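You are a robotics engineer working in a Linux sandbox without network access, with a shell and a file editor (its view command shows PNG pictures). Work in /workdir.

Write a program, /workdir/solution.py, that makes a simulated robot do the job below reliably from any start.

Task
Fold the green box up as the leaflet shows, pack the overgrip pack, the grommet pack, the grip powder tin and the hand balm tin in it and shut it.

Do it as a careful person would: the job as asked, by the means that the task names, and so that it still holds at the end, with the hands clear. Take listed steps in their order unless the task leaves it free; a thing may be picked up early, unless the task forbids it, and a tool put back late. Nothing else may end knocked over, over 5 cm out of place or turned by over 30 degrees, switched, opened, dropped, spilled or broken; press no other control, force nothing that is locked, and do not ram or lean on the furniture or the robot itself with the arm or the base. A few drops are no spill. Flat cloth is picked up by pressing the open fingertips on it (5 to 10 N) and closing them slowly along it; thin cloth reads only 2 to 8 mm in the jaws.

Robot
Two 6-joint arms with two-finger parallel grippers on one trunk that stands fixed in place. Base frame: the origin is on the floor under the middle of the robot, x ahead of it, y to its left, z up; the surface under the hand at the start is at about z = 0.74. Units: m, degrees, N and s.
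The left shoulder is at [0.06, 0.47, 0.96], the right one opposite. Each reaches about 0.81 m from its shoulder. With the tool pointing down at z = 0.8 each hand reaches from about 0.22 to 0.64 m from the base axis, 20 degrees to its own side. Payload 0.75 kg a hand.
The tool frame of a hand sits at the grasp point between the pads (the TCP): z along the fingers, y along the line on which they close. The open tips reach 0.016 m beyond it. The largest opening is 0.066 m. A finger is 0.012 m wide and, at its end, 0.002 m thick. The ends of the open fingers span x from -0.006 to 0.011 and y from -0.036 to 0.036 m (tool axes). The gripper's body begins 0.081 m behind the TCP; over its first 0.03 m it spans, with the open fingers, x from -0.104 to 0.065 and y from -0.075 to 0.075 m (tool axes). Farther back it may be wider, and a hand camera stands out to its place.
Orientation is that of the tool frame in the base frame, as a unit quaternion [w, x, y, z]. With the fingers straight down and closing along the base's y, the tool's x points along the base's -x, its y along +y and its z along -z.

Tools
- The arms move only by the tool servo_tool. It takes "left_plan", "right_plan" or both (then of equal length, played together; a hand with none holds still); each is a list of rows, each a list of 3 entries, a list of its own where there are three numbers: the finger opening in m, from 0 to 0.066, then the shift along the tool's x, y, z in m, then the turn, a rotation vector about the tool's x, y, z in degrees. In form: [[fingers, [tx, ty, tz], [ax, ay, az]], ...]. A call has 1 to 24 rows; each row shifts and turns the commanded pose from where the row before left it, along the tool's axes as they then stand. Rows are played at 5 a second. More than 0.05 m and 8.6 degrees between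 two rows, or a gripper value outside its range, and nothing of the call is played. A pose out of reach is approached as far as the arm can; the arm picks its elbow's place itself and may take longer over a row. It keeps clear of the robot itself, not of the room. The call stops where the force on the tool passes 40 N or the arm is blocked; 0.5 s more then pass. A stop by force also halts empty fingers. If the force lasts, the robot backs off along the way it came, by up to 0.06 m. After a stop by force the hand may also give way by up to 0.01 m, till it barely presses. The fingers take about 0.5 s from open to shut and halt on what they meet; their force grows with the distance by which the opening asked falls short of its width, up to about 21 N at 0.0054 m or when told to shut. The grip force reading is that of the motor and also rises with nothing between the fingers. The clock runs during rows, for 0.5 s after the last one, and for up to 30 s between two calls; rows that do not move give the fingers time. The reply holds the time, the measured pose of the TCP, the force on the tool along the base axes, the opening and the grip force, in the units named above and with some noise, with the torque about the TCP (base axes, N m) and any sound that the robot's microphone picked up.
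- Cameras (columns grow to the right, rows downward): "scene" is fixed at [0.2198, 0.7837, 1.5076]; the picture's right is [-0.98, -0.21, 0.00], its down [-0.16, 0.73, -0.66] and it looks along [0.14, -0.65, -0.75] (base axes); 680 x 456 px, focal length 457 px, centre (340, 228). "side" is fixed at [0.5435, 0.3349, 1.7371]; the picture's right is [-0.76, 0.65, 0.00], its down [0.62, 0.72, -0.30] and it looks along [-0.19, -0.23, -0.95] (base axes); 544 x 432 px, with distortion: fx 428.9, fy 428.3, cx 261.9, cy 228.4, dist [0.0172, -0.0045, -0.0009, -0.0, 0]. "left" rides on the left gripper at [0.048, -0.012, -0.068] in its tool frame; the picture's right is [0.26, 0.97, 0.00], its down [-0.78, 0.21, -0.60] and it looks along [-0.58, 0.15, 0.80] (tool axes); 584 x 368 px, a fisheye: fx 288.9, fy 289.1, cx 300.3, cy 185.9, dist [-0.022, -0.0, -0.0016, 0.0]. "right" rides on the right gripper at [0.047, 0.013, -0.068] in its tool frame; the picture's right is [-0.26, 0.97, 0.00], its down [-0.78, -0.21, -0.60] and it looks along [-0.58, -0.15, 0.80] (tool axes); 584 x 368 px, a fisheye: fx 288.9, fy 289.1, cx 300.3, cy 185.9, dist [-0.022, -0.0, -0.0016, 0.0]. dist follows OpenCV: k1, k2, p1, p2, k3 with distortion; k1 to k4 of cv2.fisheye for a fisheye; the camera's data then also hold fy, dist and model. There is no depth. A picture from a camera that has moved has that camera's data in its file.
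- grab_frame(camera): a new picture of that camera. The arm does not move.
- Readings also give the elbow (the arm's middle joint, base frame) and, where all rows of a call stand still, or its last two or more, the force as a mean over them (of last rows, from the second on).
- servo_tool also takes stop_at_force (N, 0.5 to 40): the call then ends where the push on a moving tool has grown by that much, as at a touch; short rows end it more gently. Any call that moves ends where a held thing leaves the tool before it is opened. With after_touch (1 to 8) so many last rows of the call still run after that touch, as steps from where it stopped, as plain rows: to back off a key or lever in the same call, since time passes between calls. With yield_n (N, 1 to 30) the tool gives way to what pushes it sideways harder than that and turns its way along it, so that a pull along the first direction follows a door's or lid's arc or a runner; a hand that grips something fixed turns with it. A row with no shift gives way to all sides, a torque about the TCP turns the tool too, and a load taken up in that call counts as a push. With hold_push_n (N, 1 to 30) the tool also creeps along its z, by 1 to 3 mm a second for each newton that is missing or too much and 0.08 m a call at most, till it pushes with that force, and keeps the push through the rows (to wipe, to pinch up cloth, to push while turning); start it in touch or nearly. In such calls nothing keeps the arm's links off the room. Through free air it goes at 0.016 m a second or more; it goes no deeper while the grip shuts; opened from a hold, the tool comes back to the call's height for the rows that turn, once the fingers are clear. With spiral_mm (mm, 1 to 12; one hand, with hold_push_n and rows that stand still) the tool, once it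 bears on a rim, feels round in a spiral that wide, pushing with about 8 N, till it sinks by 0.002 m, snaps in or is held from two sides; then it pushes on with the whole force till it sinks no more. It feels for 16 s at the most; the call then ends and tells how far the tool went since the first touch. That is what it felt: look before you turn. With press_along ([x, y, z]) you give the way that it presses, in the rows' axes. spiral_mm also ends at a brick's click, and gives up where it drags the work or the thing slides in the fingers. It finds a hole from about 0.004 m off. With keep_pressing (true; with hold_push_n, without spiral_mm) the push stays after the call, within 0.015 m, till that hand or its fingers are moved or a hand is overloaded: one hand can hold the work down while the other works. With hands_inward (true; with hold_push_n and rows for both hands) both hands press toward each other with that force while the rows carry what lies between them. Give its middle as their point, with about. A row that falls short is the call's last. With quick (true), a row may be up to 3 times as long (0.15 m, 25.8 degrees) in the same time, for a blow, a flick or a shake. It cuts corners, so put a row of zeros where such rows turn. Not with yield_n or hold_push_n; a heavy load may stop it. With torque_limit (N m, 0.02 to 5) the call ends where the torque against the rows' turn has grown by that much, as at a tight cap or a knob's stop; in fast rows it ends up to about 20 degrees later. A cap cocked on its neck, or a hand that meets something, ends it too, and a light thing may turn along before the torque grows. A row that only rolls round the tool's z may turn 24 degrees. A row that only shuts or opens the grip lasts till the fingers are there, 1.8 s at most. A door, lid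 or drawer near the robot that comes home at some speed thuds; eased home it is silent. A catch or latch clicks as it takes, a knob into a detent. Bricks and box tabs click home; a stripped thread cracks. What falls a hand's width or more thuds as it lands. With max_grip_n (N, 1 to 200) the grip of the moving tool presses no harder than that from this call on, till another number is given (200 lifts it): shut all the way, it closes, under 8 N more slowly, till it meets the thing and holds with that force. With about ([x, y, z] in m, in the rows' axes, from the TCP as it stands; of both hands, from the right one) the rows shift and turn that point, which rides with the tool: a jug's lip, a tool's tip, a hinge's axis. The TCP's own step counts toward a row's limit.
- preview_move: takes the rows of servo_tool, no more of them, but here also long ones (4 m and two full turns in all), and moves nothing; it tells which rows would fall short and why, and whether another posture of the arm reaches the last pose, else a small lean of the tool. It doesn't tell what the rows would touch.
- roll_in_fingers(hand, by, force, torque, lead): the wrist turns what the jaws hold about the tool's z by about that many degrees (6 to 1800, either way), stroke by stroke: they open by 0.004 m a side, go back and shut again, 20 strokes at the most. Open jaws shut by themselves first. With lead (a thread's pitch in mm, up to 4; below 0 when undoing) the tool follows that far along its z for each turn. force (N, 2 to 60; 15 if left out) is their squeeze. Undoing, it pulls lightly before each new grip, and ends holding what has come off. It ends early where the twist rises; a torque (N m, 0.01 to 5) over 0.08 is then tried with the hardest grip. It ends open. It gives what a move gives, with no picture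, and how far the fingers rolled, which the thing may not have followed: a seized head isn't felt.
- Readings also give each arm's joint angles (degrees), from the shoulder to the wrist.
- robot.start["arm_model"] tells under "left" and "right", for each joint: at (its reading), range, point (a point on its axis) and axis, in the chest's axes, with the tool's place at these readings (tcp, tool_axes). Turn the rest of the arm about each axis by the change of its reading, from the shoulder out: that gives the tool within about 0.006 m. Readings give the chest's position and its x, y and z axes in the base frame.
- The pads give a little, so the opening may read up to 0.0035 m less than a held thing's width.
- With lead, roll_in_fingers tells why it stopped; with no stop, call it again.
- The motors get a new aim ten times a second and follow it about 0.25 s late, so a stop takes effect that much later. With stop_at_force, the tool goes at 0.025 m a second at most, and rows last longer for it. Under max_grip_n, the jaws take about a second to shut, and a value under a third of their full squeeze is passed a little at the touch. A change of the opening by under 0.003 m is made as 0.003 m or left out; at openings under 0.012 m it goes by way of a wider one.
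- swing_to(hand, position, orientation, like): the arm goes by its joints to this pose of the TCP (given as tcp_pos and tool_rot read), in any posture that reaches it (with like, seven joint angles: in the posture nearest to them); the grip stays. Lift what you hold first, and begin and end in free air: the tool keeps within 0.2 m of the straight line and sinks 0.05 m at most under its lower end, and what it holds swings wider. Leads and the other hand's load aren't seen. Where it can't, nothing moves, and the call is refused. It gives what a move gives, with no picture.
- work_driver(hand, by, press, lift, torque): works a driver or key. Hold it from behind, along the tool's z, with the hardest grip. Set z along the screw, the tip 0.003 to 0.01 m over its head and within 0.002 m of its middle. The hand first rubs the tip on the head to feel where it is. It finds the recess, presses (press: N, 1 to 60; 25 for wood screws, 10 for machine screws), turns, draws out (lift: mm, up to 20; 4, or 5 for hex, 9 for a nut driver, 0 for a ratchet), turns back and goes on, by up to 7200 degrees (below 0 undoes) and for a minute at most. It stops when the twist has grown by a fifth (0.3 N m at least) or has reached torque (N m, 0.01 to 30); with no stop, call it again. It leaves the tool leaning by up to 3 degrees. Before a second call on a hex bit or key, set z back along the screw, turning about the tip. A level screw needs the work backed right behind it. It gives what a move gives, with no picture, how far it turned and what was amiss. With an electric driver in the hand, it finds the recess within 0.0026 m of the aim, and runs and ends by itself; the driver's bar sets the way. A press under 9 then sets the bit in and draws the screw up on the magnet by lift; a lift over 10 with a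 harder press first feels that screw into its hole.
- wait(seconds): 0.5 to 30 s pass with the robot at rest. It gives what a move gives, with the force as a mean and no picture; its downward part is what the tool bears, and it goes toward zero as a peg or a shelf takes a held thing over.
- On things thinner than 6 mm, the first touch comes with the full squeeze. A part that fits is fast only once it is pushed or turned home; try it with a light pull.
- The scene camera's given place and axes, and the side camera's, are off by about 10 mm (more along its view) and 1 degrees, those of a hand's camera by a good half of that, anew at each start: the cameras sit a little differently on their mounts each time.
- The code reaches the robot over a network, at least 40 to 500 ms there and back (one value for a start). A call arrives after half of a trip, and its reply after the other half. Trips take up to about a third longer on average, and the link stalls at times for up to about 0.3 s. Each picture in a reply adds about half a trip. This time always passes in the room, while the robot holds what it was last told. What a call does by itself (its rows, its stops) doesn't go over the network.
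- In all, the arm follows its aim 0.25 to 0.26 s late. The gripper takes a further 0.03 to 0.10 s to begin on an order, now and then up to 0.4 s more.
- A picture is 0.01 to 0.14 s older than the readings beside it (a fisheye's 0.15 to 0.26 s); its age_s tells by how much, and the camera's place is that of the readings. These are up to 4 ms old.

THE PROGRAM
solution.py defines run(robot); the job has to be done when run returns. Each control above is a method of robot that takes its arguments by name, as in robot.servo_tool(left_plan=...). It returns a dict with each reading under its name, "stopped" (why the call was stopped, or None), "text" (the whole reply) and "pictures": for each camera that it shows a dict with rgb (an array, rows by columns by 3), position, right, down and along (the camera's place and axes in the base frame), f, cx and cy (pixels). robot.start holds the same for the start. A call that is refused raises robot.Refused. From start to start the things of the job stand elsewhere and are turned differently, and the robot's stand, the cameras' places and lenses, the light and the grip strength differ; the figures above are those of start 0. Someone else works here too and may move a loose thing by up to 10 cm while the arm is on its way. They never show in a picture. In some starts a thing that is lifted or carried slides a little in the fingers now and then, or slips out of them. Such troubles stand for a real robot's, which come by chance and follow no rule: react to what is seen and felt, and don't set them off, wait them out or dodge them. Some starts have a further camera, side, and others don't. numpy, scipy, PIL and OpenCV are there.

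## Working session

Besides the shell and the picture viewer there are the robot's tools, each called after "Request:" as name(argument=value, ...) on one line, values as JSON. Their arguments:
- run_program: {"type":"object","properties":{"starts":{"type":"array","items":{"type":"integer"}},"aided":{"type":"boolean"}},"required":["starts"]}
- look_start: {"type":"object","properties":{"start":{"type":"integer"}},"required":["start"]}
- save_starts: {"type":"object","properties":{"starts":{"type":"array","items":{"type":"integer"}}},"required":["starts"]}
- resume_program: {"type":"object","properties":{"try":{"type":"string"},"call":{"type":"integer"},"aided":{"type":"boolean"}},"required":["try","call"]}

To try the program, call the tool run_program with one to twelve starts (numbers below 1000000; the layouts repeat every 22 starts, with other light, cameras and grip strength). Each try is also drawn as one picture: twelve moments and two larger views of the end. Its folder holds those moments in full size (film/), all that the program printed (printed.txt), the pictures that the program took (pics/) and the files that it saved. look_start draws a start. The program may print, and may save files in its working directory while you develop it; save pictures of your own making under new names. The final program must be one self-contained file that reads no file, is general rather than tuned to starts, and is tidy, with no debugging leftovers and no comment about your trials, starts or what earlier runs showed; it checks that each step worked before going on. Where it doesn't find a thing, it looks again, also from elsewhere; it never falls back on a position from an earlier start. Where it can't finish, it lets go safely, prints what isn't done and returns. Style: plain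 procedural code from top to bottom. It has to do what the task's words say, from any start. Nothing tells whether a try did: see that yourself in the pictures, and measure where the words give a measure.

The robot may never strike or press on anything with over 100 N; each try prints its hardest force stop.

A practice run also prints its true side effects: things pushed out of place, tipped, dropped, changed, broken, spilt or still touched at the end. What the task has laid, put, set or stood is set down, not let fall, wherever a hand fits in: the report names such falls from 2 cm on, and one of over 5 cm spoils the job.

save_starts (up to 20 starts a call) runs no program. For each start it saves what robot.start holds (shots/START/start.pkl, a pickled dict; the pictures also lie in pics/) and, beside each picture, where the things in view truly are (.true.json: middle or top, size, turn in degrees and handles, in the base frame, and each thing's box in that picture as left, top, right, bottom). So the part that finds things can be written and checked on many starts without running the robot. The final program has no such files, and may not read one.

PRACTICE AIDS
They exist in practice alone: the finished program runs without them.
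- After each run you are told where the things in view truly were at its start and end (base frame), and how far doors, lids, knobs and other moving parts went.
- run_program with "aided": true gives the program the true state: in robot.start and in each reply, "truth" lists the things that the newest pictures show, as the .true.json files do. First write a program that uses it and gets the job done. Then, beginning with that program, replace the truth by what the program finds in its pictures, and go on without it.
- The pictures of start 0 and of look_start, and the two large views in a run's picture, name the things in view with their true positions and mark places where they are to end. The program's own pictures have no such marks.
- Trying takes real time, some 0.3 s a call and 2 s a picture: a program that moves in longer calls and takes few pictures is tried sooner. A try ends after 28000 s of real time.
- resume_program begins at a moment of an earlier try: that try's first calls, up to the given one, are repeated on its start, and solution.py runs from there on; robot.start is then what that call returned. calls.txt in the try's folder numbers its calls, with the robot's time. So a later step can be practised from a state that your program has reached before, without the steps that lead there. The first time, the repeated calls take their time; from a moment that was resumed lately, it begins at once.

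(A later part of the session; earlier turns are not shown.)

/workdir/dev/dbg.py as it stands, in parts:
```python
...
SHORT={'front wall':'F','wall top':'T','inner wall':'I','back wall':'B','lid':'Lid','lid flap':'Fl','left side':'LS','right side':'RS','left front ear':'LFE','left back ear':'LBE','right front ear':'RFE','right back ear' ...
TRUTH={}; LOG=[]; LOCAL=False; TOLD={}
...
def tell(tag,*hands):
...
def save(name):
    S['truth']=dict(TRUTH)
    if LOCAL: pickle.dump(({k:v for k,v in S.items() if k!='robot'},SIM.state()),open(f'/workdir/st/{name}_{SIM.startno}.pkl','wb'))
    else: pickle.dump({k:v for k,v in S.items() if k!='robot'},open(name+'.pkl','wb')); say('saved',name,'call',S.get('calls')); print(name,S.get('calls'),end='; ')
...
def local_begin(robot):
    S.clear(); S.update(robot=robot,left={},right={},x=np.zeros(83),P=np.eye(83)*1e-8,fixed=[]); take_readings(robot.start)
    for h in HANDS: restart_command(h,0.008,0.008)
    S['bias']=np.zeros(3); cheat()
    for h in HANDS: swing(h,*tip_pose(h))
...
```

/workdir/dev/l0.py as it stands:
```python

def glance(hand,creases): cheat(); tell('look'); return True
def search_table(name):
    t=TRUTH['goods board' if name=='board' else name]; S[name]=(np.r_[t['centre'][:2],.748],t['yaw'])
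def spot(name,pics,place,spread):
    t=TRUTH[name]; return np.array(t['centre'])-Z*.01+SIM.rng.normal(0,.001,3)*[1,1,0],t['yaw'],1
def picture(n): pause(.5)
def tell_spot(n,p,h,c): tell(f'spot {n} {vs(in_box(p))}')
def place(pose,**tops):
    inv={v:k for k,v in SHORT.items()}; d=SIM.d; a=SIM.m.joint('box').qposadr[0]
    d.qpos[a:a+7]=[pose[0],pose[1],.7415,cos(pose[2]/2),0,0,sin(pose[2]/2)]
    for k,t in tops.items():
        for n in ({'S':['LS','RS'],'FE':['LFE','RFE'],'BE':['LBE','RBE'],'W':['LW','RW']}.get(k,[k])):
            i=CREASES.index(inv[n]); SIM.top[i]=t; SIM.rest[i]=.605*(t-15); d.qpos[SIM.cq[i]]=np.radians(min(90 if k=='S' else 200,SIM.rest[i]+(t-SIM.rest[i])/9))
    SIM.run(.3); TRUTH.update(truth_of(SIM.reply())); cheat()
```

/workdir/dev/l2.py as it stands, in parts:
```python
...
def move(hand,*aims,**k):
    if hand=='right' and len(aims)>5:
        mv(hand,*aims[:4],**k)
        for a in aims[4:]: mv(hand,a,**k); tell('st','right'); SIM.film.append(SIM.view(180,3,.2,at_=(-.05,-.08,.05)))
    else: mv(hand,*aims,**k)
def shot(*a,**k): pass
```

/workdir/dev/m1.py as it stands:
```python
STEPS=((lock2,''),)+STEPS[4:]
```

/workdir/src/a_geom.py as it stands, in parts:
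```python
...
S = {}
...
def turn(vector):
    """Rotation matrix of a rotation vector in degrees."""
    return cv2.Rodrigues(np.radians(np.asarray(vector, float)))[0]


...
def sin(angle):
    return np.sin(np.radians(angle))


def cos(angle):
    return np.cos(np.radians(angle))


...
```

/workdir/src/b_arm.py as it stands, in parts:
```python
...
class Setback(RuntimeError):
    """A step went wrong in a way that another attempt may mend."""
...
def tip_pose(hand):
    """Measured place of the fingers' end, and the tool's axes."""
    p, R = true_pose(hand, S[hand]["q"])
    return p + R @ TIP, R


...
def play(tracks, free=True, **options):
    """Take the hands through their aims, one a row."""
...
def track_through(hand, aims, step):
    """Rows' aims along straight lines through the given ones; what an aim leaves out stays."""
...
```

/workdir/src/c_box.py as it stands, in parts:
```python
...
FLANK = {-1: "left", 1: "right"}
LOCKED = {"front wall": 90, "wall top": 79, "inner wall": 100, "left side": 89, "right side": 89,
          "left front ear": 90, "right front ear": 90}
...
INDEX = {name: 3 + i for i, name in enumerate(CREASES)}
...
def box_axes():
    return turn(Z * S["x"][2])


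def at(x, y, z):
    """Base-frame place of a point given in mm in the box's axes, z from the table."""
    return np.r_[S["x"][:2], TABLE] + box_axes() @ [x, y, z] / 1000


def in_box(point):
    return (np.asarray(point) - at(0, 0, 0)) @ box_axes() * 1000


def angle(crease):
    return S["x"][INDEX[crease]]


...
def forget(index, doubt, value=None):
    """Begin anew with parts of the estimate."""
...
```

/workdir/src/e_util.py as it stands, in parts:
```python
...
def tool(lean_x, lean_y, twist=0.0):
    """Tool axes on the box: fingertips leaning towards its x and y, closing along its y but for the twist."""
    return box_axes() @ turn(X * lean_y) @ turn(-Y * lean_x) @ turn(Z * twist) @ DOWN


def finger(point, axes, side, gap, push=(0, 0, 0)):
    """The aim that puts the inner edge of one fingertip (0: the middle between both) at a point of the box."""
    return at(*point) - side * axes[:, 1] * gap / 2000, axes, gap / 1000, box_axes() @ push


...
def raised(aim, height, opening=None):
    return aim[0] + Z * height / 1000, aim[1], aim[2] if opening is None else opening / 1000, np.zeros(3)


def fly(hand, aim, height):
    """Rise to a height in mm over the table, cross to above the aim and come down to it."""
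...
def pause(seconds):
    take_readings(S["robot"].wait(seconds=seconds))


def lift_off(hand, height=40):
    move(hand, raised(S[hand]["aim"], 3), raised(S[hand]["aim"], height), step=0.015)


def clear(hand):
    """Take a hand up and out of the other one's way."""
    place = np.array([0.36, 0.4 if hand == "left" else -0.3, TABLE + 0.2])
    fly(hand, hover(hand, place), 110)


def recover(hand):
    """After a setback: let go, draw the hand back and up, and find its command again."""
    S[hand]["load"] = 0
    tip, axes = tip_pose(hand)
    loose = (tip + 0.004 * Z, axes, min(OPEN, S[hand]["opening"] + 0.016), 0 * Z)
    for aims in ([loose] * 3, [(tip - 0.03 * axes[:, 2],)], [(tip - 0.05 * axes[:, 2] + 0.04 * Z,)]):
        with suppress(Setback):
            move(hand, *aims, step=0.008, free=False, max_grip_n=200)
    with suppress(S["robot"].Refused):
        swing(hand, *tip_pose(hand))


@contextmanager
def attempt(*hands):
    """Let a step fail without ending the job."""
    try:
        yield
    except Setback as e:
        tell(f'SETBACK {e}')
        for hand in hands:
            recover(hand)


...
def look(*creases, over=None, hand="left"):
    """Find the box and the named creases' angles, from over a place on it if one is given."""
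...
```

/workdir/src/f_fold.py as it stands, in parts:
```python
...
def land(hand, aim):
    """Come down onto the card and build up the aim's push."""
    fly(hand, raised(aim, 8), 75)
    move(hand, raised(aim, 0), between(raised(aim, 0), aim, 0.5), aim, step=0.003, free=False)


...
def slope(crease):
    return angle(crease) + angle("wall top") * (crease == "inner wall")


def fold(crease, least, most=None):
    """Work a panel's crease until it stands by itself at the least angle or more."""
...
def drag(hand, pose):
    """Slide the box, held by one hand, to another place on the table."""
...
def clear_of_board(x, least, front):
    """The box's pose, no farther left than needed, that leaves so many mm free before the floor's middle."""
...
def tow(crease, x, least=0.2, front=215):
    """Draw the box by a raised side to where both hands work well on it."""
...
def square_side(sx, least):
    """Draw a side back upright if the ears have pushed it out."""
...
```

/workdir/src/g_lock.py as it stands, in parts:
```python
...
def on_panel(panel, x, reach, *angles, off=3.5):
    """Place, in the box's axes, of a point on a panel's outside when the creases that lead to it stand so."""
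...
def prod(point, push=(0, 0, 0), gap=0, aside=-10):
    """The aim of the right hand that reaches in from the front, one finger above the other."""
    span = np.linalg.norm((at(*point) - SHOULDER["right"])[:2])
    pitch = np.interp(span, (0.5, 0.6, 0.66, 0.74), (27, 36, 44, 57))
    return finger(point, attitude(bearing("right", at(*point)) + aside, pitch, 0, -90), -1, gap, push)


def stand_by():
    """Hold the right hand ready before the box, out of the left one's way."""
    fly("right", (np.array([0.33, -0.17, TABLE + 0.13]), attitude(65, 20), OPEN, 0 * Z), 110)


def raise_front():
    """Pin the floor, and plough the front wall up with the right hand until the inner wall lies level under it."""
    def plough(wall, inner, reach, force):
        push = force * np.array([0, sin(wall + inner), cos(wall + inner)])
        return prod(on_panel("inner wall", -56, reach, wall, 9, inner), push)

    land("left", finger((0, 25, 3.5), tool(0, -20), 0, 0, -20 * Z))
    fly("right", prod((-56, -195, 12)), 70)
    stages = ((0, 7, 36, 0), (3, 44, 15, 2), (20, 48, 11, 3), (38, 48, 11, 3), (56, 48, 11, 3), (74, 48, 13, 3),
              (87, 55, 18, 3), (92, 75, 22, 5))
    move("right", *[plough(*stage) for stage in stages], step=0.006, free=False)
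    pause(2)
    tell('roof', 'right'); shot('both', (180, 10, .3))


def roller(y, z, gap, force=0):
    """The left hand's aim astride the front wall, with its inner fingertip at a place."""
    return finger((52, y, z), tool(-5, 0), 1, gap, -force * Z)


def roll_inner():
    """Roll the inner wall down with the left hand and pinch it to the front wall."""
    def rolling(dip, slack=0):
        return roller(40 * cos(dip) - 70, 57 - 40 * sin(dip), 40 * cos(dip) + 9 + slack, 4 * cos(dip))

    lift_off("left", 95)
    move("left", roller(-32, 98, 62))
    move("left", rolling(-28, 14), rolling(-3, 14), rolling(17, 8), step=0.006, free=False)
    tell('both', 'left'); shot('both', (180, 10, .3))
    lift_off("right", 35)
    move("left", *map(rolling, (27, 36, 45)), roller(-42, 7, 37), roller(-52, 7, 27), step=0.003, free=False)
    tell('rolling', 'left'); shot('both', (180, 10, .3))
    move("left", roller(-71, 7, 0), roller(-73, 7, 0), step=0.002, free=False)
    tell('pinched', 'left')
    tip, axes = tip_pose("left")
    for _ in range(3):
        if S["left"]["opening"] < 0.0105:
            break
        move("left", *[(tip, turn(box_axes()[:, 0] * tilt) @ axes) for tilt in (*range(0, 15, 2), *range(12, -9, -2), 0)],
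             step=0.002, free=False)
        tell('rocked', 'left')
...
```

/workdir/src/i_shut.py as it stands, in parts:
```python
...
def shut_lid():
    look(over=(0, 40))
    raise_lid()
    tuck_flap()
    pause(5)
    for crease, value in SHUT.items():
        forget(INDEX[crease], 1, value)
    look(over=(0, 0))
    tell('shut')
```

```bash
cd /workdir; cat src/d_see.py; cat dev/l2.py
```

```text
# ---------------------------------------------------------------- seeing

def rim_points():
    """Points along the panels' edges: panel's number, place in the flat blank, outward way, whether cut."""
    rims = []
    for number, (name, (_, _, _, outline)) in enumerate(PANELS.items()):
        corners = np.array(outline, float)
        for a, b in zip(corners, np.roll(corners, -1, 0)):
            length = np.linalg.norm(b - a)
            out = np.array([b[1] - a[1], a[0] - b[0]]) / length
            for t in np.linspace(3 / length, 1 - 3 / length, int(length / 4)):
                p = a + t * (b - a)
                if name == "inner wall" and out[1] < -0.9 and 28 < abs(p[0]) < 68:
                    if not 34 < abs(p[0]) < 62:
                        continue
                    p = p + 3 * out
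                beyond = tuple(p + 0.5 * out)
                cut = all(cv2.pointPolygonTest(np.float32(o), beyond, False) < 0 for _, _, _, o in PANELS.values())
                rims.append((number, np.r_[p, 0] / 1000, np.r_[out, 0], cut))
    return [np.array(column) for column in zip(*rims)]


RIM_PANEL, RIM_AT, RIM_OUT, RIM_CUT = rim_points()


def mount(hand, x):
    """The hand camera's place and axes in the tool frame."""
    p, R = S[hand]["mount"]
    c = x[PART[hand]]
    return p + c[18:21], turn(c[21:24]) @ R


def camera_pose(pic, x=None):
    x = S["x"] if x is None else x
    name = pic["name"]
    if name in HANDS:
        (p, R), (mp, mR) = true_pose(name, pic["q"][name], x), mount(name, x)
        p, R, c = p + R @ mp, R @ mR, x[PART["jitter"]]
    else:
        (p, R), c = given_pose(pic), x[PART[name]]
    return p + c[:3], turn(c[3:]) @ R


def tagged(pic, name):
    return dict(pic, name=name, rgb=np.float32(pic["rgb"]), q={hand: S[hand]["q"] for hand in HANDS},
                opening={hand: S[hand]["opening"] for hand in HANDS})


def picture(name):
    if name in HANDS:
        take_readings(S["robot"].wait(seconds=0.5))
    return tagged(S["robot"].grab_frame(camera=name)["pictures"][name], name)


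def greenness(rgb):
    return (rgb[..., 1] - np.maximum(rgb[..., 0], rgb[..., 2] * 0.95)) / (rgb[..., 1] + rgb[..., 0] + 10.0)


def cross_cuts(pic, pose, points, along, out, reach, slack=0.0007):
    """Colours across edges, every half step from inside out, and the steps to a metre's shift of the point.

    A step is a pixel, or close by the slack in metres.
    """
    uv = project(pic, pose, points)
    slopes = np.stack([project(pic, pose, points + 1e-5 * e) - uv for e in np.eye(3)], -1) / 1e-5
    normal = unit(np.einsum("nij,nj->ni", slopes, along))[:, ::-1] * [1, -1]
    normal *= np.where(np.einsum("ni,nij,nj->n", normal, slopes, out) < 0, -1, 1)[:, None]
    pull = np.einsum("ni,nij->nj", normal, slopes)
    step = np.maximum(1, slack * np.linalg.norm(pull, axis=1, keepdims=True))
    steps = np.arange(-reach - 5, reach + 5.1, 0.5)
    return sample(pic["rgb"], uv[:, None] + (normal * step)[:, None] * steps[:, None]), pull / step


def strongest(rise, allowed, least):
    """Offset, in steps, of the best allowed peak in each cut, and whether there is one."""
    middle = rise.shape[1] // 2
    offsets = (np.arange(rise.shape[1]) - middle) / 2
    before, after = np.roll(rise, 1, 1), np.roll(rise, -1, 1)
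    peaks = allowed & (rise >= before) & (rise >= after) & (rise > least) & (abs(offsets) <= offsets[-1] - 5)
    best = (np.arange(len(rise)), (rise * peaks / (1 + 2 * (offsets / offsets[-1]) ** 2)).argmax(1))
    fine = 0.25 * (before - after)[best] / ((before - 2 * rise + after)[best] - 1e-9)
    return offsets[best[1]] + fine, peaks[best]


def finger_edges(pic, x, reach):
    """Misses between the fingers' modelled and seen outlines, and their slopes by the estimate."""
    hand = pic["name"]
    half = pic["opening"][hand] * 500
    lines = []
    for side in (-1, 1):
        for start, way, lengths, out in (
                ((-0.8, half - 0.1, 15.3), (-0.365, 0.101, -1), np.arange(2, 56, 3), -X),
                ((8.8, half + 2.4, 15.3), (0.201, 0.428, -1), np.arange(3, 46, 3), X),
                ((-0.8, half - 0.1, 15.3), (1, 0, 0), np.arange(2, 8.1, 1.5), Z)):
            start, way = np.array(start) * [1, side, 1], np.array(way) * [1, side, 1]
            lines += [((start + s * way) / 1000, way, out) for s in lengths]
    points, along, out = map(np.array, zip(*lines))
    pose = mount(hand, x)
    colours, pull = cross_cuts(pic, pose, points, along, out, reach, 0)
    light = colours[..., 1]
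    allowed = (np.roll(light, 8, 1) < 80) & (np.roll(light, -8, 1) > 65)
    miss, found = strongest(gaussian_filter1d(light, 1.5, axis=1, order=1), allowed, 3)
    H = np.zeros((len(points), len(x)))
    H[:, PART[hand]][:, 18:] = -np.c_[pull, np.radians(np.cross(points - pose[0], pull))]
    return miss[found], H[found]


def camera_slopes(pic, x):
    """Shift and turn of the camera for a change in each part of the estimate."""
    p, R = camera_pose(pic, x)
    slopes = np.zeros((6, len(x)))
    for i in np.r_[PART[pic["name"]], PART["jitter"]]:
        p1, R1 = camera_pose(pic, x + 1e-4 * (np.arange(len(x)) == i))
        slopes[:, i] = np.r_[p1 - p, turn_of(R1 @ R.T)] / 1e-4
    return slopes


def first_hit(frames, eye, points):
    """How far along the way from the eye to each rim point, as a part of it, another panel is met."""
    nearest = np.full(len(points), np.inf)
    for number, (name, (_, _, _, outline)) in enumerate(PANELS.items()):
        origin, axes = frames[name]
        start, way = (eye - origin) @ axes, (points - eye) @ axes
        t = -start[2] / (way[:, 2] + 1e-12)
        corners = np.array(outline) / 1000
        outward = (np.roll(corners, -1, 0) - corners)[:, ::-1] * [1, -1]
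        inside = ((start[:2] + t[:, None] * way[:, :2]) @ outward.T < (corners * outward).sum(1)).all(1)
        nearest = np.where(inside & (t > 0) & (RIM_PANEL != number), np.minimum(nearest, t), nearest)
    return nearest


def flutes(pic, pose, points, along, across, reach):
    """How strongly the cut flutes of the card's edge show along cuts across it."""
    reds = np.array([cross_cuts(pic, pose, points + along * shift, along, across, reach)[0][..., 0]
                     for shift in np.linspace(-0.004, 0.004, 7)])
    ups, downs = (np.maximum(0, way * np.diff(reds, axis=0)).sum(0) for way in (1, -1))
    return gaussian_filter1d(np.minimum(ups, downs) / (reds.mean(0) + 30), 4, axis=1)


def find_rims(pic, x, reach):
    """The card's modelled edges: which should show, which do (as flutes, or as the green's end), and how far off."""
    pose, frames = camera_pose(pic, x), panel_frames(x)
    origins, axes = (np.array([frames[name][i] for name in PANELS])[RIM_PANEL] for i in (0, 1))
    points = origins + np.einsum("nij,nj->ni", axes, RIM_AT)
    out = np.einsum("nij,nj->ni", axes, RIM_OUT)
    sight, pixel = unit(pose[0] - points), np.linalg.norm(pose[0] - points, axis=1) / pic["f"]
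    facing, edge_on = (axes[:, :, 2] * sight).sum(1), (out * sight).sum(1)
    face = axes[:, :, 2] * np.sign(facing)[:, None]
    along, across = np.cross(out, face), unit(out * abs(facing)[:, None] - face * edge_on[:, None])
    fluted = RIM_CUT & (abs(RIM_OUT[:, 0]) > 0.75) & (CARD * edge_on > 3 * pixel)
    points = points + np.where(RIM_CUT[:, None], face * ~fluted[:, None], across) * CARD / 2
    clear = np.isinf(first_hit(frames, pose[0], points + across * (CARD + 1.5 * pixel)[:, None]))
    shown = (fluted | clear & (abs(facing) > 0.15)) & (first_hit(frames, pose[0], points) > 1)
    colours, pull = cross_cuts(pic, pose, points, along, across, reach)
    green, red = greenness(colours), colours[..., 0]
    allowed = (np.roll(green, 7, 1) > 0.07) & (np.roll(green, -5, 1) < 0.03) & (np.roll(red, -5, 1) > 75)
    miss, found = strongest(gaussian_filter1d(red - colours[..., 1], 1.5, axis=1, order=1), allowed, 0.8)
    if fluted.any():
        texture = flutes(pic, pose, points[fluted], along[fluted], across[fluted], reach)
        miss[fluted], found[fluted] = strongest(texture, True, 0.25)
    shown &= ((green > 0.07) | (red > 75))[:, 2 * reach + 4:2 * reach + 17].all(1) | found
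    return shown, shown & found, miss, points, pull


def box_edges(pic, x, reach):
    """Misses between the card's modelled and seen edges, and their slopes by the estimate."""
    shown, found, miss, points, pull = find_rims(pic, x, reach)
    frames = panel_frames(x)
    H = -np.c_[pull, np.radians(np.cross(points - camera_pose(pic, x)[0], pull))] @ pic["slopes"]
    H[:, :2] = pull[:, :2]
    for number, name in enumerate(PANELS):
        on = RIM_PANEL == number
        while name:
            parent, point, axis, _ = PANELS[name]
            origin, R = frames[name]
            motion = np.cross(R @ axis, points[on] - origin - R @ np.r_[point, 0] / 1000)
            H[on, INDEX.get(name, 2)] = np.radians((motion * pull[on]).sum(1))
            name = parent
    known = ~H[:, np.diag(S["P"]) > 400].any(1)
    pic["agreement"] = (found & known & (abs(miss) < 2)).sum(), (shown & known).sum()
    return miss[found & known], H[found & known]


def fit(pics, edges, reaches):
    """Correct the estimate so that modelled edges fall on seen ones."""
    forget(PART["jitter"], JITTER, 0)
    for pic in pics:
        pic["slopes"] = camera_slopes(pic, S["x"])
    root = np.linalg.cholesky(S["P"])
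    u = np.zeros(len(root))
    for reach in reaches:
        miss, H = map(np.concatenate, zip(*[edges(pic, S["x"] + root @ u, reach) for pic in pics]))
        H = H @ root
        wanted = miss + H @ u
        for width in (reach, reach / 2, reach / 4, reach / 5, reach / 5):
            weight = 1 / (1 + ((wanted - H @ u) / width) ** 2) / max(1, reach / 5) ** 2
            knowledge = np.eye(len(u)) + H.T @ (H * weight[:, None])
            u = np.linalg.solve(knowledge, H.T @ (weight * wanted))
    S["x"] = S["x"] + root @ u
    S["P"] = root @ np.linalg.solve(knowledge, root.T)


def agreement(pics):
    """The share of the card's edges that the last fit found where they should be."""
    found, shown = np.sum([pic["agreement"] for pic in pics], 0)
    return found / (shown + 15)


def search_box(pics, spread, turns):
    """Put the box, in its present shape, where it covers the most green and the least bare table."""
    frames = panel_frames(np.r_[0, 0, 0, S["x"][3:]])
    spots = np.array([frames[name][0] + frames[name][1] @ [x, y, 0] / 1000
                      for name, (_, _, _, outline) in PANELS.items()
                      for x in range(-128, 129, 32) for y in range(-176, 305, 32)
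                      if cv2.pointPolygonTest(np.float32(outline), (x, y), False) > 0])
    steps = np.arange(-spread, spread, 0.008)
    places = np.stack(np.meshgrid(S["x"][0] + steps, S["x"][1] + steps, [0]), -1).reshape(-1, 1, 3)
    headings = S["x"][2] + np.arange(-turns, turns + 1, 3)
    scores = np.zeros((len(headings), len(places)))
    for pic in pics:
        green = greenness(pic["rgb"])
        votes = np.float32(green > 0.07) - ((green < 0.03) & (pic["rgb"][..., 0] > 90))
        for score, heading in zip(scores, headings):
            score += sample(votes, project(pic, camera_pose(pic), places + spots @ turn(Z * heading).T)).sum(1)
    i, j = np.unravel_index(scores.argmax(), scores.shape)
    forget(PART["box"], [0.02, 0.02, 5], [*places[j, 0, :2], headings[i]])


def search_crease(crease, pics):
    """Set a crease to the angle at which its panel's cut edges show best."""
    own = RIM_CUT & (RIM_PANEL == list(PANELS).index(crease))

    def score(value):
        x = S["x"].copy()
        x[INDEX[crease]] = value
        return sum((found / (1 + (miss / 3) ** 2) - 0.35 * shown) * np.linalg.norm(pull, axis=1) @ own / 1000
                   for shown, found, miss, _, pull in (find_rims(pic, x, 6) for pic in pics))

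    best = max(np.arange(-15, 106, 2.5), key=lambda value: score(value) - 0.03 * abs(value - angle(crease)))
    forget(INDEX[crease], 4, best)


def locate(pics, creases=()):
    """Fit the box to fixed cameras' pictures and, last, a hand's; the creases named may be at any angle."""
    for crease in creases:
        forget(INDEX[crease], 30)
    for views, reaches in ((pics[:-1], (16, 10, 6, 3)), (pics, (12, 6, 4))):
        forget(PART["box"], [0.01, 0.01, 3])
        fit(views, box_edges, reaches)
    loosen(PART["creases"], [0 if locked(name) else min(1.5, 0.03 * abs(angle(name))) for name in CREASES])
    for crease in creases:
        search_crease(crease, pics)
    for views, reaches in ((pics, (5, 3)), (pics[-1:], (5, 3))):
        loosen(PART["box"], [0.001, 0.001, 0.1])
        fit(views, box_edges, reaches)


def likeness(name, rgb):
    """How much each pixel looks like a thing's colour."""
    logs = np.log(rgb + 10)
    if name == "board":
        return 4 * (logs[..., 0] - logs[..., 1]).clip(0, None)
    if name not in TINT:
        return (2 * logs.min(-1) - logs.max(-1)).clip(4, None)
    hue, saturation, value = cv2.split(cv2.cvtColor(rgb, cv2.COLOR_RGB2HSV))
    middle, spread, least = TINT[name]
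    return np.float32((abs(hue - middle) < spread) & (saturation > least) & (value > 30))


def outline_of(name):
    """Points round a thing's foot, and the outward way at each."""
    length, width, _ = np.array(SIZE[name]) / 1000
    if "tin" in name:
        out = np.array([turn(Z * a)[:, 0] for a in range(0, 360, 18)])
        return out * length / 2, out
    out = np.repeat([X, Y, -X, -Y], 5, 0)
    return (out + np.cross(Z, out) * np.tile(np.linspace(-0.8, 0.8, 5), 4)[:, None]) * [length, width, 0] / 2, out


def spot(name, pics, place, spread):
    """Search round a place for a thing: its foot's middle, its heading, and how clearly it stands out."""
    rim, out = outline_of(name)
    views = [(pic, camera_pose(pic), likeness(name, pic["rgb"])) for pic in pics]
    heading, turns = 0, 90 * ("tin" not in name)
    for step in (0.008, 0.003, 0.001):
        shifts = np.arange(-spread, spread + 1e-6, step)
        places = place + np.stack(np.meshgrid(shifts, shifts, [0]), -1).reshape(-1, 1, 3)
        stride = atan(step * 2000, max(SIZE[name]))
        headings = heading + np.linspace(-turns, turns, int(2 * turns / stride) + 1)
        scores = np.zeros((len(views), len(headings), len(places)))
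        for (pic, pose, image), rows in zip(views, scores):
            for row, h in zip(rows, headings):
                foot, way = places + rim @ turn(Z * h).T, out @ turn(Z * h).T * (0.0008 + step / 2)
                top = foot + Z * SIZE[name][2] / 1000
                skyline = np.where(((pose[0] - foot) * way).sum(-1, keepdims=True) > 0, foot, top)
                inner, outer = (sample(image, project(pic, pose, p)) for p in (top - way, skyline + way))
                row += np.tanh(2 * (inner - outer)).mean(1)
        scores = scores.max(0)
        i, j = np.unravel_index(scores.argmax(), scores.shape)
        place, heading, spread, turns = places[j, 0], headings[i], 1.5 * step, min(turns, 2 * stride)
    weights = np.exp(40 * scores) / np.exp(40 * scores).sum()
    return weights.sum(0) @ places[:, 0], weights.sum(1) @ headings, scores.max()


def begin(robot):
    S.clear()
    S.update(robot=robot, left={}, right={}, x=np.r_[0.4, 0.15, np.zeros(81)])
    S["P"] = np.diag([0.03, 0.03, 5] + [0.05] * 14 + ARM_DOUBT * 2 + CAMERA_DOUBT * 2 + JITTER) ** 2
    S["fixed"] = [name for name in ("scene", "side") if name in robot.start["pictures"]]
    take_readings(robot.start)
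    for hand in HANDS:
        (p, R), (cp, cR) = forward(hand, S[hand]["q"]), given_pose(robot.start["pictures"][hand])
        S[hand]["mount"] = (R.T @ (cp - p), R.T @ cR)
        restart_command(hand, 0.008, 0.008)


def roll_inner(): pass
def press_tabs(): pass
mv=move
def move(hand,*aims,**k):
    if hand=='right' and len(aims)>5:
        mv(hand,*aims[:4],**k)
        for a in aims[4:]: mv(hand,a,**k); tell('st','right'); SIM.film.append(SIM.view(180,3,.2,at_=(-.05,-.08,.05)))
    else: mv(hand,*aims,**k)
def shot(*a,**k): pass
```

```bash
cd /workdir && cp -r src bak/src_0510 && python - <<'E'
s=open('src/g_lock.py').read()
a=s.index('def raise_front')
s=s[:a]+'''def raise_front():
    """Pin the floor, and plough the front wall up with the right hand until the inner wall lies level."""
    def plough(wall, inner, reach, force):
        push = force * np.array([0, sin(wall + inner), cos(wall + inner)])
        return prod(on_panel("inner wall", -56, reach, wall, 9, inner), push)

    stages = ((0, 7, 36, 0), (3, 44, 15, 2), (20, 48, 11, 3), (38, 48, 11, 3), (56, 48, 11, 3), (74, 48, 13, 3),
              (87, 55, 18, 3), (92, 75, 22, 5))
    aims = [plough(*stage) for stage in stages]
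    if slope("inner wall") > 70:
        aims[4:] = [prod(on_panel("front wall", -56, 46, wall), 3 * Y) for wall in (45, 60, 75, 90)]
    land("left", finger((0, 25, 3.5), tool(0, -20), 0, 0, -20 * Z))
    fly("right", prod((-56, -195, 12)), 70)
    move("right", *aims, step=0.006, free=False)
    pause(2)
    tell('roof', 'right'); shot('both', (180, 10, .3))


def roller(y, z, gap, force=0):
    """The left hand's aim astride the front wall, with its inner fingertip at a place."""
    return finger((52, y, z), tool(-5, 0), 1, gap, -force * Z)


def roll_inner():
    """Roll the inner wall down with the left hand and pinch its foot to the front wall."""
    def rolling(dip, slack=0):
        return roller(40 * cos(dip) - 70, 57 - 40 * sin(dip), 40 * cos(dip) + 9 + slack, 4 * cos(dip))

    lift_off("left", 95)
    move("left", roller(-32, 98, 62))
    move("left", rolling(-28, 14), rolling(-3, 14), rolling(17, 8), step=0.006, free=False)
    tell('both', 'left'); shot('both', (180, 10, .3))
    lift_off("right", 35)
    move("left", *map(rolling, (27, 36, 45)), roller(-42, 7, 37), roller(-52, 7, 27), step=0.003, free=False)
    tell('rolling', 'left'); shot('both', (180, 10, .3))
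    move("left", roller(-71, 7, 0), roller(-73, 7, 0), step=0.002, free=False)
    tell('pinched', 'left')
    tip, axes = tip_pose("left")
    for _ in range(4):
        if S["left"]["opening"] < 0.011:
            break
        tilts = (*range(0, 15, 2), *range(12, -9, -2), 0)
        move("left", *[(tip, turn(box_axes()[:, 0] * tilt) @ axes) for tilt in tilts], step=0.002, free=False)
        tell('rocked', 'left')
    if not 0.005 < S["left"]["opening"] < 0.012:
        raise Setback("the inner wall is not down")
    S["x"][:2] = at(0, in_box(tip_pose("left")[0])[1] + 73, 0)[:2]


def tow_front(least):
    """Draw the box by its front wall towards the right hand."""
    move("left", *[roller(-73, 8, 0)] * 2, free=False)
    stand_by()
    drag("left", clear_of_board(0.365, least, 92))


def press_tabs():
    """Press on the wall's fold with the right hand until the tabs click into the floor."""
    fly("right", prod((-50, -61, 80)), 100)
    move("right", prod((-50, -61, 64)), step=0.008)
    for force in (20, 24, 27, 30, 33, 36):
        play({"right": track_through("right", [prod((-50, -61, 56), (0, force / 5, -force))] * 4, 0.002),
              "left": track_through("left", [roller(-69, 7, 8, 4)], 0.001)}, free=False)
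        tell(f'press {force}', 'right', 'left')
        if S["clicks"] >= 2:
            break
    move("right", raised(S["right"]["aim"], 6), raised(S["right"]["aim"], 24), step=0.004, free=False)
    move("right", prod((-56, -110, 105)))


def lock_front():
    S["clicks"] = 0
    for _ in range(4):
        if angle("front wall") < 20:
            fold("inner wall", 39)
        for sx in FLANK:
            square_side(sx, 82)
        tow("left side", 0.37)
        save('inner')
        with attempt("right", "left"):
            raise_front()
            roll_inner()
            if S["clicks"] < 2:
                tow_front(0.2)
                press_tabs()
            tow_front(0.11)
            move("left", roller(-45, 12, 56), roller(-45, 12, 56), roller(-45, 75, 56), step=0.015)
        stand_by()
        if S["clicks"] >= 2:
            for crease, value in LOCKED.items():
                forget(INDEX[crease], 0.3, value)
            look(over=(0, 0))
            return
        look("front wall", "inner wall", "left side", "right side", over=(0, -60))
    raise RuntimeError("the front wall does not lock")


'''
open('src/g_lock.py','w').write(s)
E
cat > dev/l1.py <<'E'

def run(robot):
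    local_begin(robot); search_table('board'); clear('right')
    r=(.7,1.1,.9,1.35)[SIM.startno%4]; SIM.M[2]=SIM.M[0]*.85/r**.5; SIM.M[1]=SIM.M[2]*r; print('T/I',r)
    for _ in range(3): place(clear_of_board(.37,.2,215),**eval(os.environ.get('C','dict(S=145,FE=150,BE=150)')),**{'T' if r<1 else 'I':62}); TOLD.update({SHORT[n]:TRUTH[n]['now'] for n in SHORT if n in TRUTH})
    for f,_ in STEPS[3:int(os.environ.get('N',9))]: f(); save(f.__name__); tell('== '+f.__name__)
E
P="dict(mu=.6)" ./par dev/l0.py,dev/l1.py 1 2 | ./flt 110 | grep -v "^\[[0-9]*\] \(up\|look\|pinched\|spot\)"
```

```text
--- start 1 k=0.16 mu=0.60
T/I 1.1
[18] roof: F=90 T=14 I=75 LFE=91 RFE=91 |r miss 3,-0,-2 g-2/15 |floor/L1:22 I/R-1:6 
[21] both: I=98 |l miss -1,-1,-0 g55/0 |I/L1:4 
[23] rolling: T=41 I=117 LS=88 RS=88 x=368 y=200 |l miss 1,-2,1 g28/4 |L1/tab:4 F/L-1:5 
[31] press 20: T=75 I=106 LS=91 RS=89 x=358 y=201 |r miss -0,1,0 g-3/13 |l miss -2,-0,-3 g9/5 |I/L1:5 F/L-1:6 
[32] press 24: T=92 I=89 |r miss -0,2,-2 g-3/13 |l miss -2,0,-4 g9/5 |I/L1:5 L1/RS:3 F/L-1:6 [['heard: click, 
[40] == lock_front: 
[44] rocked: RW=10 x=360 |l miss -0,-0,-3 g47/7 |L-1/Lid:19 
[51] rocked: RW=60 |l miss -0,-0,-2 g47/4 |L1/RW:5 L-1/Lid:21 
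[68] bent: RW=164 x=357 |l miss -2,-1,-2 g10/8 |L1/RW:13 L-1/Lid:2 L-1/RW:7 
[75] rocked: LW=55 |l miss -3,1,-1 g49/1 |L1/Lid:19 L-1/LW:9 
[82] rocked: LW=80 |l miss -2,1,-1 g41/4 |L1/Lid:19 L-1/LW:5 
[99] bent: RBE=88 LW=155 x=363 |l miss -1,1,-1 g9/8 |L1/LW:5 L-1/LW:13 
[106] rocked: Fl=52 |l miss -4,2,-1 g49/2 |L1/Fl:8 L-1/Lid:20 
[113] rocked: Fl=72 y=109 |l miss -0,3,-2 g43/4 |L1/Fl:5 L-1/Lid:21 
[126] == fold_lid_flaps: 
[133] gripped: |r miss 0,-1,-1 g40/8 |board/overgrip pack:5 overgrip pack/R1:8 overgrip pack/R-1:12 
[144] gripped: |l miss -1,-1,-1 g40/8 |L1/overgrip pack:8 L-1/overgrip pack:8 floor/overgrip pack:2 
[158] gripped: |r miss -0,-1,-1 g35/8 |board/grommet pack:5 grommet pack/R1:12 grommet pack/R-1:8 
[169] gripped: |l miss -0,-0,-0 g35/8 |grommet pack/L1:9 grommet pack/L-1:11 floor/grommet pack:10 
[183] gripped: |r miss 1,-0,-1 g44/8 |board/grip powder tin:6 grip powder tin/R1:9 grip powder tin/R-1:9 
[201] gripped: |r miss 0,-0,-2 g40/8 |board/hand balm tin:9 hand balm tin/R1:9 hand balm tin/R-1:9 
[212] == pack: 
[216] hold: |r miss 88,-15,17 g-2/16 |L-1/right d405:45 !!{'left finger-1/right d405': (49.0)} 
[217] STOP: T=91 !!{'left finger-1/right d405': (43.8), 'left palm/right d405': (41.1)} force 
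ERROR force
sim 503s real 111s hardest 49 
--- start 2 k=0.14 mu=0.60
T/I 0.9
[19] roof: F=91 T=64 I=10 LFE=95 RFE=95 |r miss 1,-2,-3 g-2/15 |floor/L1:22 floor/L-1:4 I/R-1:7 
[22] both: F=89 T=90 I=20 LS=90 RS=90 LFE=94 RFE=94 |l miss -2,-1,-1 g55/0 |I/L1:4 
[24] rolling: T=94 I=65 LFE=90 RFE=90 y=290 |l miss 0,-1,3 g27/2 |I/L1:4 F/L-1:1 
[32] press 20: T=91 I=89 x=364 y=200 |r miss -2,0,-3 g-3/14 |l miss -0,-0,0 g9/5 |I/L1:6 F/L-1:4 
[40] == lock_front: 
[44] rocked: RW=10 x=362 |l miss 1,1,-1 g47/7 |L-1/Lid:19 
[51] rocked: RW=55 x=361 y=163 |l miss 2,1,-1 g47/4 |L1/RW:5 L-1/Lid:20 
[58] rocked: RW=70 |l miss 1,-0,-1 g42/4 |L1/RW:4 L-1/Lid:18 
[75] bent: RW=163 x=360 y=165 |l miss -1,2,-1 g12/8 |L1/RW:14 L-1/Lid:3 L-1/RW:7 
[82] rocked: LW=55 |l miss -3,-0,0 g49/1 |L1/Lid:21 L-1/LW:10 
[89] rocked: LW=79 |l miss -3,-0,-0 g41/6 |L1/Lid:23 L-1/LW:4 
[106] bent: LW=163 x=360 |l miss 1,-1,-1 g9/8 |L1/Lid:7 L1/LW:7 L-1/LW:15 
[113] rocked: Fl=15 y=163 |l miss -0,3,-1 g47/9 |L-1/Lid:25 
[120] rocked: Fl=61 y=159 |l miss -1,4,-0 g46/4 |L1/Fl:5 L-1/Lid:19 
[133] == fold_lid_flaps: 
[140] gripped: |r miss 2,-1,-1 g40/8 |board/overgrip pack:4 overgrip pack/R1:9 overgrip pack/R-1:9 
[151] gripped: x=359 |l miss -2,0,-1 g40/8 |L1/overgrip pack:8 L-1/overgrip pack:8 floor/overgrip pack:3 
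[165] gripped: |r miss -0,-1,-1 g35/8 |board/grommet pack:1 grommet pack/R1:9 grommet pack/R-1:9 
[176] gripped: |l miss 0,0,-1 g35/8 |grommet pack/L1:8 grommet pack/L-1:8 
[190] gripped: |r miss -0,-1,-1 g44/8 |board/grip powder tin:11 grip powder tin/R1:11 grip powder tin/R-1:9 
[208] gripped: |r miss 0,0,0 g40/8 |board/hand balm tin:3 hand balm tin/R1:9 hand balm tin/R-1:8 
[221] == pack: 
[225] hold: |r miss 0,-1,-1 g3/20 |LS/R1:20 LS/R-1:21 !!{'left palm/right d405': (11.9)} 
[231] lifted: B=79 Lid=11 Fl=36 |l miss -1,1,0 g3/20 |L1/Fl:20 L-1/Fl:18 LS/R1:20 LS/R-1:21 
[233] set: B=36 Lid=0 Fl=59 
[248] taken: B=85 Lid=65 Fl=68 |r miss -1,0,-1 g44/0 |Fl/R-1:2 
[250] backed: B=87 Lid=63 Fl=73 |l miss 0,2,-0 g61/0 |B/L-1:5 Fl/R-1:3 
[251] (62, 94, 3, 34): Lid=68 Fl=82 |r miss -1,-0,-3 g35/0 |l miss 0,1,-0 g61/0 |B/L-1:4 Fl/R-1:4 
[252] (66, 105, 4, 33): Lid=72 Fl=97 |r miss -1,-1,-2 g32/1 |l miss 0,1,-0 g61/0 |B/L-1:7 Fl/R-1:6 
[253] (71, 105, 4, 33): Lid=77 |r miss -1,-1,-2 g32/1 |l miss 0,1,-0 g61/0 |B/L-1:5 Fl/R-1:5 
[254] (77, 104, 4, 35): Lid=83 Fl=94 |r miss -1,-1,-2 g35/1 |l miss 0,1,-0 g61/0 |B/L-1:4 Fl/R-1:4 
[255] let go: Fl=92 y=156 |r miss -1,-0,-4 g66/0 |B/L1:1 Lid/R1:1 I/Fl:2 
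[256] press: Lid=90 Fl=88 |r miss -2,-0,-3 g66/1 |Lid/R1:2 I/Fl:2 LBE/Lid:1 Lid/RBE:1 
[257] press: Lid=93 Fl=85 |r miss -1,-0,-3 g66/0 |Lid/R1:3 I/Fl:2 LBE/Lid:9 Lid/RBE:9 LBE/LW:2 RBE/RW:2 
[258] pressed: |r miss -1,-1,-4 g66/0 |Lid/R1:4 I/Fl:2 LBE/Lid:12 Lid/RBE:12 LBE/LW:5 RBE/RW:5 
[262] shut: 
[262] == shut_lid: 
sim 617s real 154s hardest 39 
```

```bash
cd /workdir && python - <<'E'
s=open('src/e_util.py').read()
s=s.replace('def recover(hand):','def recover(hand, wider=0.016):').replace('S[hand]["opening"] + 0.016), 0 * Z)','S[hand]["opening"] + wider), 0 * Z)')
s=s.replace('def attempt(*hands):','def attempt(*hands, wider=0.016):').replace('            recover(hand)\n','            recover(hand, wider)\n')
open('src/e_util.py','w').write(s)
s=open('src/g_lock.py').read()
s=s.replace('attempt("right", "left")','attempt("left", "right", wider=0.05)')
open('src/g_lock.py','w').write(s)
s=open('src/i_shut.py').read()
s=s.replace('    look(over=(0, 40))\n','    look(over=(0, 40))\n    clear("left")\n')
open('src/i_shut.py','w').write(s)
E
grep -n "wider" src/*.py | cut -c1-120; ./mk
```

```text
src/e_util.py:65:def recover(hand, wider=0.016):
src/e_util.py:69:    loose = (tip + 0.004 * Z, axes, min(OPEN, S[hand]["opening"] + wider), 0 * Z)
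src/e_util.py:78:def attempt(*hands, wider=0.016):
src/e_util.py:85:            recover(hand, wider)
src/g_lock.py:104:        with attempt("left", "right", wider=0.05):
```

Request:
run_program(starts=[2,3,4,5,6,7,9,12,19,23], aided=true)

```text
start 2: the program ran to its end; ended at 828 s after 337 calls; force stops 1, the hardest at 40 N; side effects: none; picture: runs/053_start2/film.png
truly, at the start (base frame, m): green box middle [0.409, 0.314, 0.741], turned 8.0 degrees; overgrip pack middle [0.39, -0.138, 0.758], turned 153.0 degrees; green box inside top [0.409, 0.316, 0.743], turned 8.0 degrees; grommet pack middle [0.318, -0.102, 0.758], turned 153.0 degrees; grip powder tin middle [0.439, -0.045, 0.758], turned 153.0 degrees; hand balm tin middle [0.367, -0.009, 0.758], turned 153.0 degrees; goods board middle [0.38, -0.072, 0.746], turned 153.0 degrees; green box left side middle [0.297, 0.298, 0.741], turned to -0.0 degrees (shut 90.0, open 0.0); green box left front ear middle [0.312, 0.196, 0.741], turned to -0.0 degrees (shut 90.0, open 0.0); green box front wall middle [0.424, 0.212, 0.741], turned to -0.0 degrees (shut 90.0, open 0.0); green box wall top middle [0.429, 0.183, 0.741], turned to -0.0 degrees (shut 90.0, open 0.0); green box inner wall middle [0.433, 0.154, 0.741], turned to -0.0 degrees (shut 90.0, open 0.0); green box left back ear middle [0.282, 0.399, 0.741], turned to 0.0 degrees (shut 90.0, open 0.0); green box back wall middle [0.394, 0.417, 0.741], turned to -0.0 degrees (shut 90.0, open 0.0); green box right side middle [0.521, 0.331, 0.741], turned to -0.0 degrees (shut 90.0, open 0.0); green box right front ear middle [0.536, 0.23, 0.741], turned to -0.0 degrees (shut 90.0, open 0.0)
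truly, at the end (base frame, m): green box middle [0.356, 0.286, 0.742], turned -10.0 degrees; overgrip pack middle [0.39, -0.138, 0.758], turned 153.0 degrees; green box inside top [0.357, 0.287, 0.743], turned -10.0 degrees; grommet pack middle [0.318, -0.102, 0.758], turned 153.0 degrees; grip powder tin middle [0.439, -0.045, 0.758], turned 153.0 degrees; hand balm tin middle [0.367, -0.009, 0.758], turned 153.0 degrees; green box left front ear middle [0.278, 0.216, 0.773], turned to 70.4 degrees (shut 90.0, open 0.0); green box left side middle [0.266, 0.302, 0.768], turned to 78.5 degrees (shut 90.0, open 0.0); green box right front ear middle [0.41, 0.2, 0.777], turned to 86.8 degrees (shut 90.0, open 0.0); green box front wall middle [0.338, 0.184, 0.742], turned to 0.0 degrees (shut 90.0, open 0.0); green box left back ear middle [0.308, 0.371, 0.773], turned to 86.3 degrees (shut 90.0, open 0.0); green box wall top middle [0.333, 0.155, 0.742], turned to 0.3 degrees (shut 90.0, open 0.0); green box right side middle [0.451, 0.269, 0.767], turned to 69.8 degrees (shut 90.0, open 0.0); green box inner wall middle [0.327, 0.126, 0.742], turned to -0.0 degrees (shut 90.0, open 0.0); green box right back ear middle [0.444, 0.36, 0.775], turned to 57.8 degrees (shut 90.0, open 0.0); green box back wall middle [0.375, 0.387, 0.742], turned to -0.0 degrees (shut 90.0, open 0.0)
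truly, parts that move: green box left side turns from 90 (shut) to 0 (open) degrees: -0 at the start, -0 to 146 on the way, 78.5 at the end; green box left front ear turns from 90 (shut) to 0 (open) degrees: -0 at the start, -21.8 to 148 on the way, 70.4 at the end; green box front wall turns from 90 (shut) to 0 (open) degrees: -0 at the start, -0 to 0.2 on the way, 0 at the end; green box wall top turns from 90 (shut) to 0 (open) degrees: -0 at the start, -0 to 0.4 on the way, 0.3 at the end; green box inner wall turns from 90 (shut) to 0 (open) degrees: -0 at the start, -0 to -0 on the way, -0 at the end; green box left back ear turns from 90 (shut) to 0 (open) degrees: 0 at the start, -22.1 to 147.7 on the way, 86.3 at the end; green box back wall turns from 90 (shut) to 0 (open) degrees: -0 at the start, -0.2 to 0.1 on the way, -0 at the end; green box right side turns from 90 (shut) to 0 (open) degrees: -0 at the start, -0 to 147.5 on the way, 69.8 at the end
survey 50; fold_sides 180; old_ear(sx, sy, least)
    ~~~~~~~~^^^^^^^^^^^^^^^
  File "solution.py", line 1103, in fold_ear
    raise RuntimeError(f"the {ear} does not turn in")
RuntimeError: the left front ear does not turn in

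start 3: the program ran to its end; ended at 1207 s after 519 calls; force stops 4, the hardest at 40 N; side effects: none; picture: runs/053_start3/film.png
truly, at the start (base frame, m): green box middle [0.34, 0.171, 0.741], turned -3.0 degrees; overgrip pack middle [0.483, -0.219, 0.758], turned -129.0 degrees; green box inside top [0.34, 0.172, 0.743], turned -3.0 degrees; grommet pack middle [0.432, -0.281, 0.758], turned -129.0 degrees; grip powder tin middle [0.404, -0.151, 0.758], turned -129.0 degrees; hand balm tin middle [0.353, -0.213, 0.758], turned -129.0 degrees; green box wall top middle [0.333, 0.038, 0.741], turned to -0.0 degrees (shut 90.0, open 0.0); green box front wall middle [0.334, 0.068, 0.741], turned to -0.0 degrees (shut 90.0, open 0.0); green box inner wall middle [0.331, 0.008, 0.741], turned to -0.0 degrees (shut 90.0, open 0.0); green box right front ear middle [0.447, 0.062, 0.741], turned to -0.0 degrees (shut 90.0, open 0.0); green box left front ear middle [0.221, 0.075, 0.741], turned to -0.0 degrees (shut 90.0, open 0.0); green box right side middle [0.453, 0.164, 0.741], turned to -0.0 degrees (shut 90.0, open 0.0); green box left side middle [0.227, 0.177, 0.741], turned to -0.0 degrees (shut 90.0, open 0.0); goods board middle [0.417, -0.214, 0.746], turned -129.0 degrees; green box back wall middle [0.346, 0.274, 0.741], turned to -0.0 degrees (shut 90.0, open 0.0); green box right back ear middle [0.458, 0.267, 0.741], turned to 0.0 degrees (shut 90.0, open 0.0)
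truly, at the end (base frame, m): green box middle [0.379, 0.226, 0.742], turned -12.0 degrees; overgrip pack middle [0.483, -0.219, 0.758], turned -129.0 degrees; green box inside top [0.38, 0.228, 0.743], turned -12.0 degrees; grommet pack middle [0.432, -0.281, 0.758], turned -129.0 degrees; grip powder tin middle [0.404, -0.151, 0.758], turned -129.0 degrees; hand balm tin middle [0.353, -0.213, 0.758], turned -129.0 degrees; green box inner wall middle [0.362, 0.142, 0.8], turned to 72.5 degrees (shut 90.0, open 0.0); green box wall top middle [0.357, 0.119, 0.787], turned to 33.1 degrees (shut 90.0, open 0.0); green box front wall middle [0.361, 0.135, 0.763], turned to 52.2 degrees (shut 90.0, open 0.0); green box left front ear middle [0.306, 0.164, 0.77], turned to 86.4 degrees (shut 90.0, open 0.0); green box right front ear middle [0.422, 0.14, 0.77], turned to 85.0 degrees (shut 90.0, open 0.0); green box left side middle [0.293, 0.244, 0.768], turned to 86.2 degrees (shut 90.0, open 0.0); green box right side middle [0.466, 0.208, 0.768], turned to 86.5 degrees (shut 90.0, open 0.0); goods board middle [0.417, -0.214, 0.746], turned -129.0 degrees; green box left back ear middle [0.337, 0.312, 0.77], turned to 85.1 degrees (shut 90.0, open 0.0); green box right back ear middle [0.452, 0.289, 0.77], turned to 84.3 degrees (shut 90.0, open 0.0)
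truly, parts that move: green box wall top turns from 90 (shut) to 0 (open) degrees: -0 at the start, -1.2 to 62.7 on the way, 33.1 at the end; green box front wall turns from 90 (shut) to 0 (open) degrees: -0 at the start, -0.1 to 90.8 on the way, 52.2 at the end; green box inner wall turns from 90 (shut) to 0 (open) degrees: -0 at the start, -0 to 125.7 on the way, 72.5 at the end; green box right front ear turns from 90 (shut) to 0 (open) degrees: -0 at the start, -22.3 to 145.5 on the way, 85 at the end; green box left front ear turns from 90 (shut) to 0 (open) degrees: -0 at the start, -21.8 to 147.2 on the way, 86.4 at the end; green box right side turns from 90 (shut) to 0 (open) degrees: -0 at the start, -0 to 146.1 on the way, 86.5 at the end; green box left side turns from 90 (shut) to 0 (open) degrees: -0 at the start, -0 to 146 on the way, 86.2 at the end; green box back wall turns from 90 (shut) to 0 (open) degrees: -0 at the start, -2.5 to 0.2 on the way, -0 at the end
survey 50; fold_sides 180; fold_ears 304; inner 370; inner 418; inner 455; inner 492; ", line 1541, in run
    f(); save(f.__name__)
    ~^^
  File "solution.py", line 1246, in lock_front
    raise RuntimeError("the front wall does not lock")
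RuntimeError: the front wall does not lock

start 4: the program ran to its end; ended at 29 s after 15 calls; force stops 0; side effects: none; picture: runs/053_start4/film.png
truly, at the start (base frame, m): green box middle [0.35, 0.266, 0.741], turned 9.0 degrees; overgrip pack middle [0.391, -0.137, 0.758], turned -170.0 degrees; green box inside top [0.35, 0.268, 0.743], turned 9.0 degrees; grommet pack middle [0.312, -0.151, 0.758], turned -170.0 degrees; grip powder tin middle [0.375, -0.033, 0.758], turned -170.0 degrees; hand balm tin middle [0.297, -0.047, 0.758], turned -170.0 degrees; green box right side middle [0.462, 0.284, 0.741], turned to -0.0 degrees (shut 90.0, open 0.0); green box back wall middle [0.334, 0.368, 0.741], turned to -0.0 degrees (shut 90.0, open 0.0); green box right back ear middle [0.445, 0.385, 0.741], turned to 0.0 degrees (shut 90.0, open 0.0); green box front wall middle [0.366, 0.164, 0.741], turned to -0.0 degrees (shut 90.0, open 0.0); green box right front ear middle [0.478, 0.183, 0.741], turned to -0.0 degrees (shut 90.0, open 0.0); green box left side middle [0.238, 0.248, 0.741], turned to -0.0 degrees (shut 90.0, open 0.0); green box wall top middle [0.371, 0.135, 0.741], turned to -0.0 degrees (shut 90.0, open 0.0); goods board middle [0.344, -0.089, 0.746], turned -170.0 degrees; green box lid middle [0.318, 0.465, 0.741], turned to 0.0 degrees (shut 90.0, open 0.0); green box left back ear middle [0.222, 0.35, 0.741], turned to 0.0 degrees (shut 90.0, open 0.0)
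truly, at the end (base frame, m): green box middle [0.35, 0.266, 0.741], turned 9.0 degrees; overgrip pack middle [0.391, -0.137, 0.758], turned -170.0 degrees; green box inside top [0.35, 0.268, 0.743], turned 9.0 degrees; grommet pack middle [0.312, -0.151, 0.758], turned -170.0 degrees; grip powder tin middle [0.375, -0.033, 0.758], turned -170.0 degrees; hand balm tin middle [0.297, -0.047, 0.758], turned -170.0 degrees; green box back wall middle [0.334, 0.368, 0.741], turned to -0.0 degrees (shut 90.0, open 0.0); green box left back ear middle [0.222, 0.35, 0.741], turned to 0.0 degrees (shut 90.0, open 0.0); green box left side middle [0.238, 0.248, 0.741], turned to -0.0 degrees (shut 90.0, open 0.0); green box lid middle [0.318, 0.465, 0.741], turned to 0.0 degrees (shut 90.0, open 0.0); green box right back ear middle [0.445, 0.385, 0.741], turned to 0.0 degrees (shut 90.0, open 0.0); green box left lid wing middle [0.217, 0.452, 0.741], turned to 0.0 degrees (shut 90.0, open 0.0); green box right side middle [0.462, 0.284, 0.741], turned to -0.0 degrees (shut 90.0, open 0.0); green box right lid wing middle [0.419, 0.484, 0.741], turned to 0.0 degrees (shut 90.0, open 0.0); green box front wall middle [0.366, 0.164, 0.741], turned to -0.0 degrees (shut 90.0, open 0.0); green box left front ear middle [0.255, 0.147, 0.741], turned to -0.0 degrees (shut 90.0, open 0.0)
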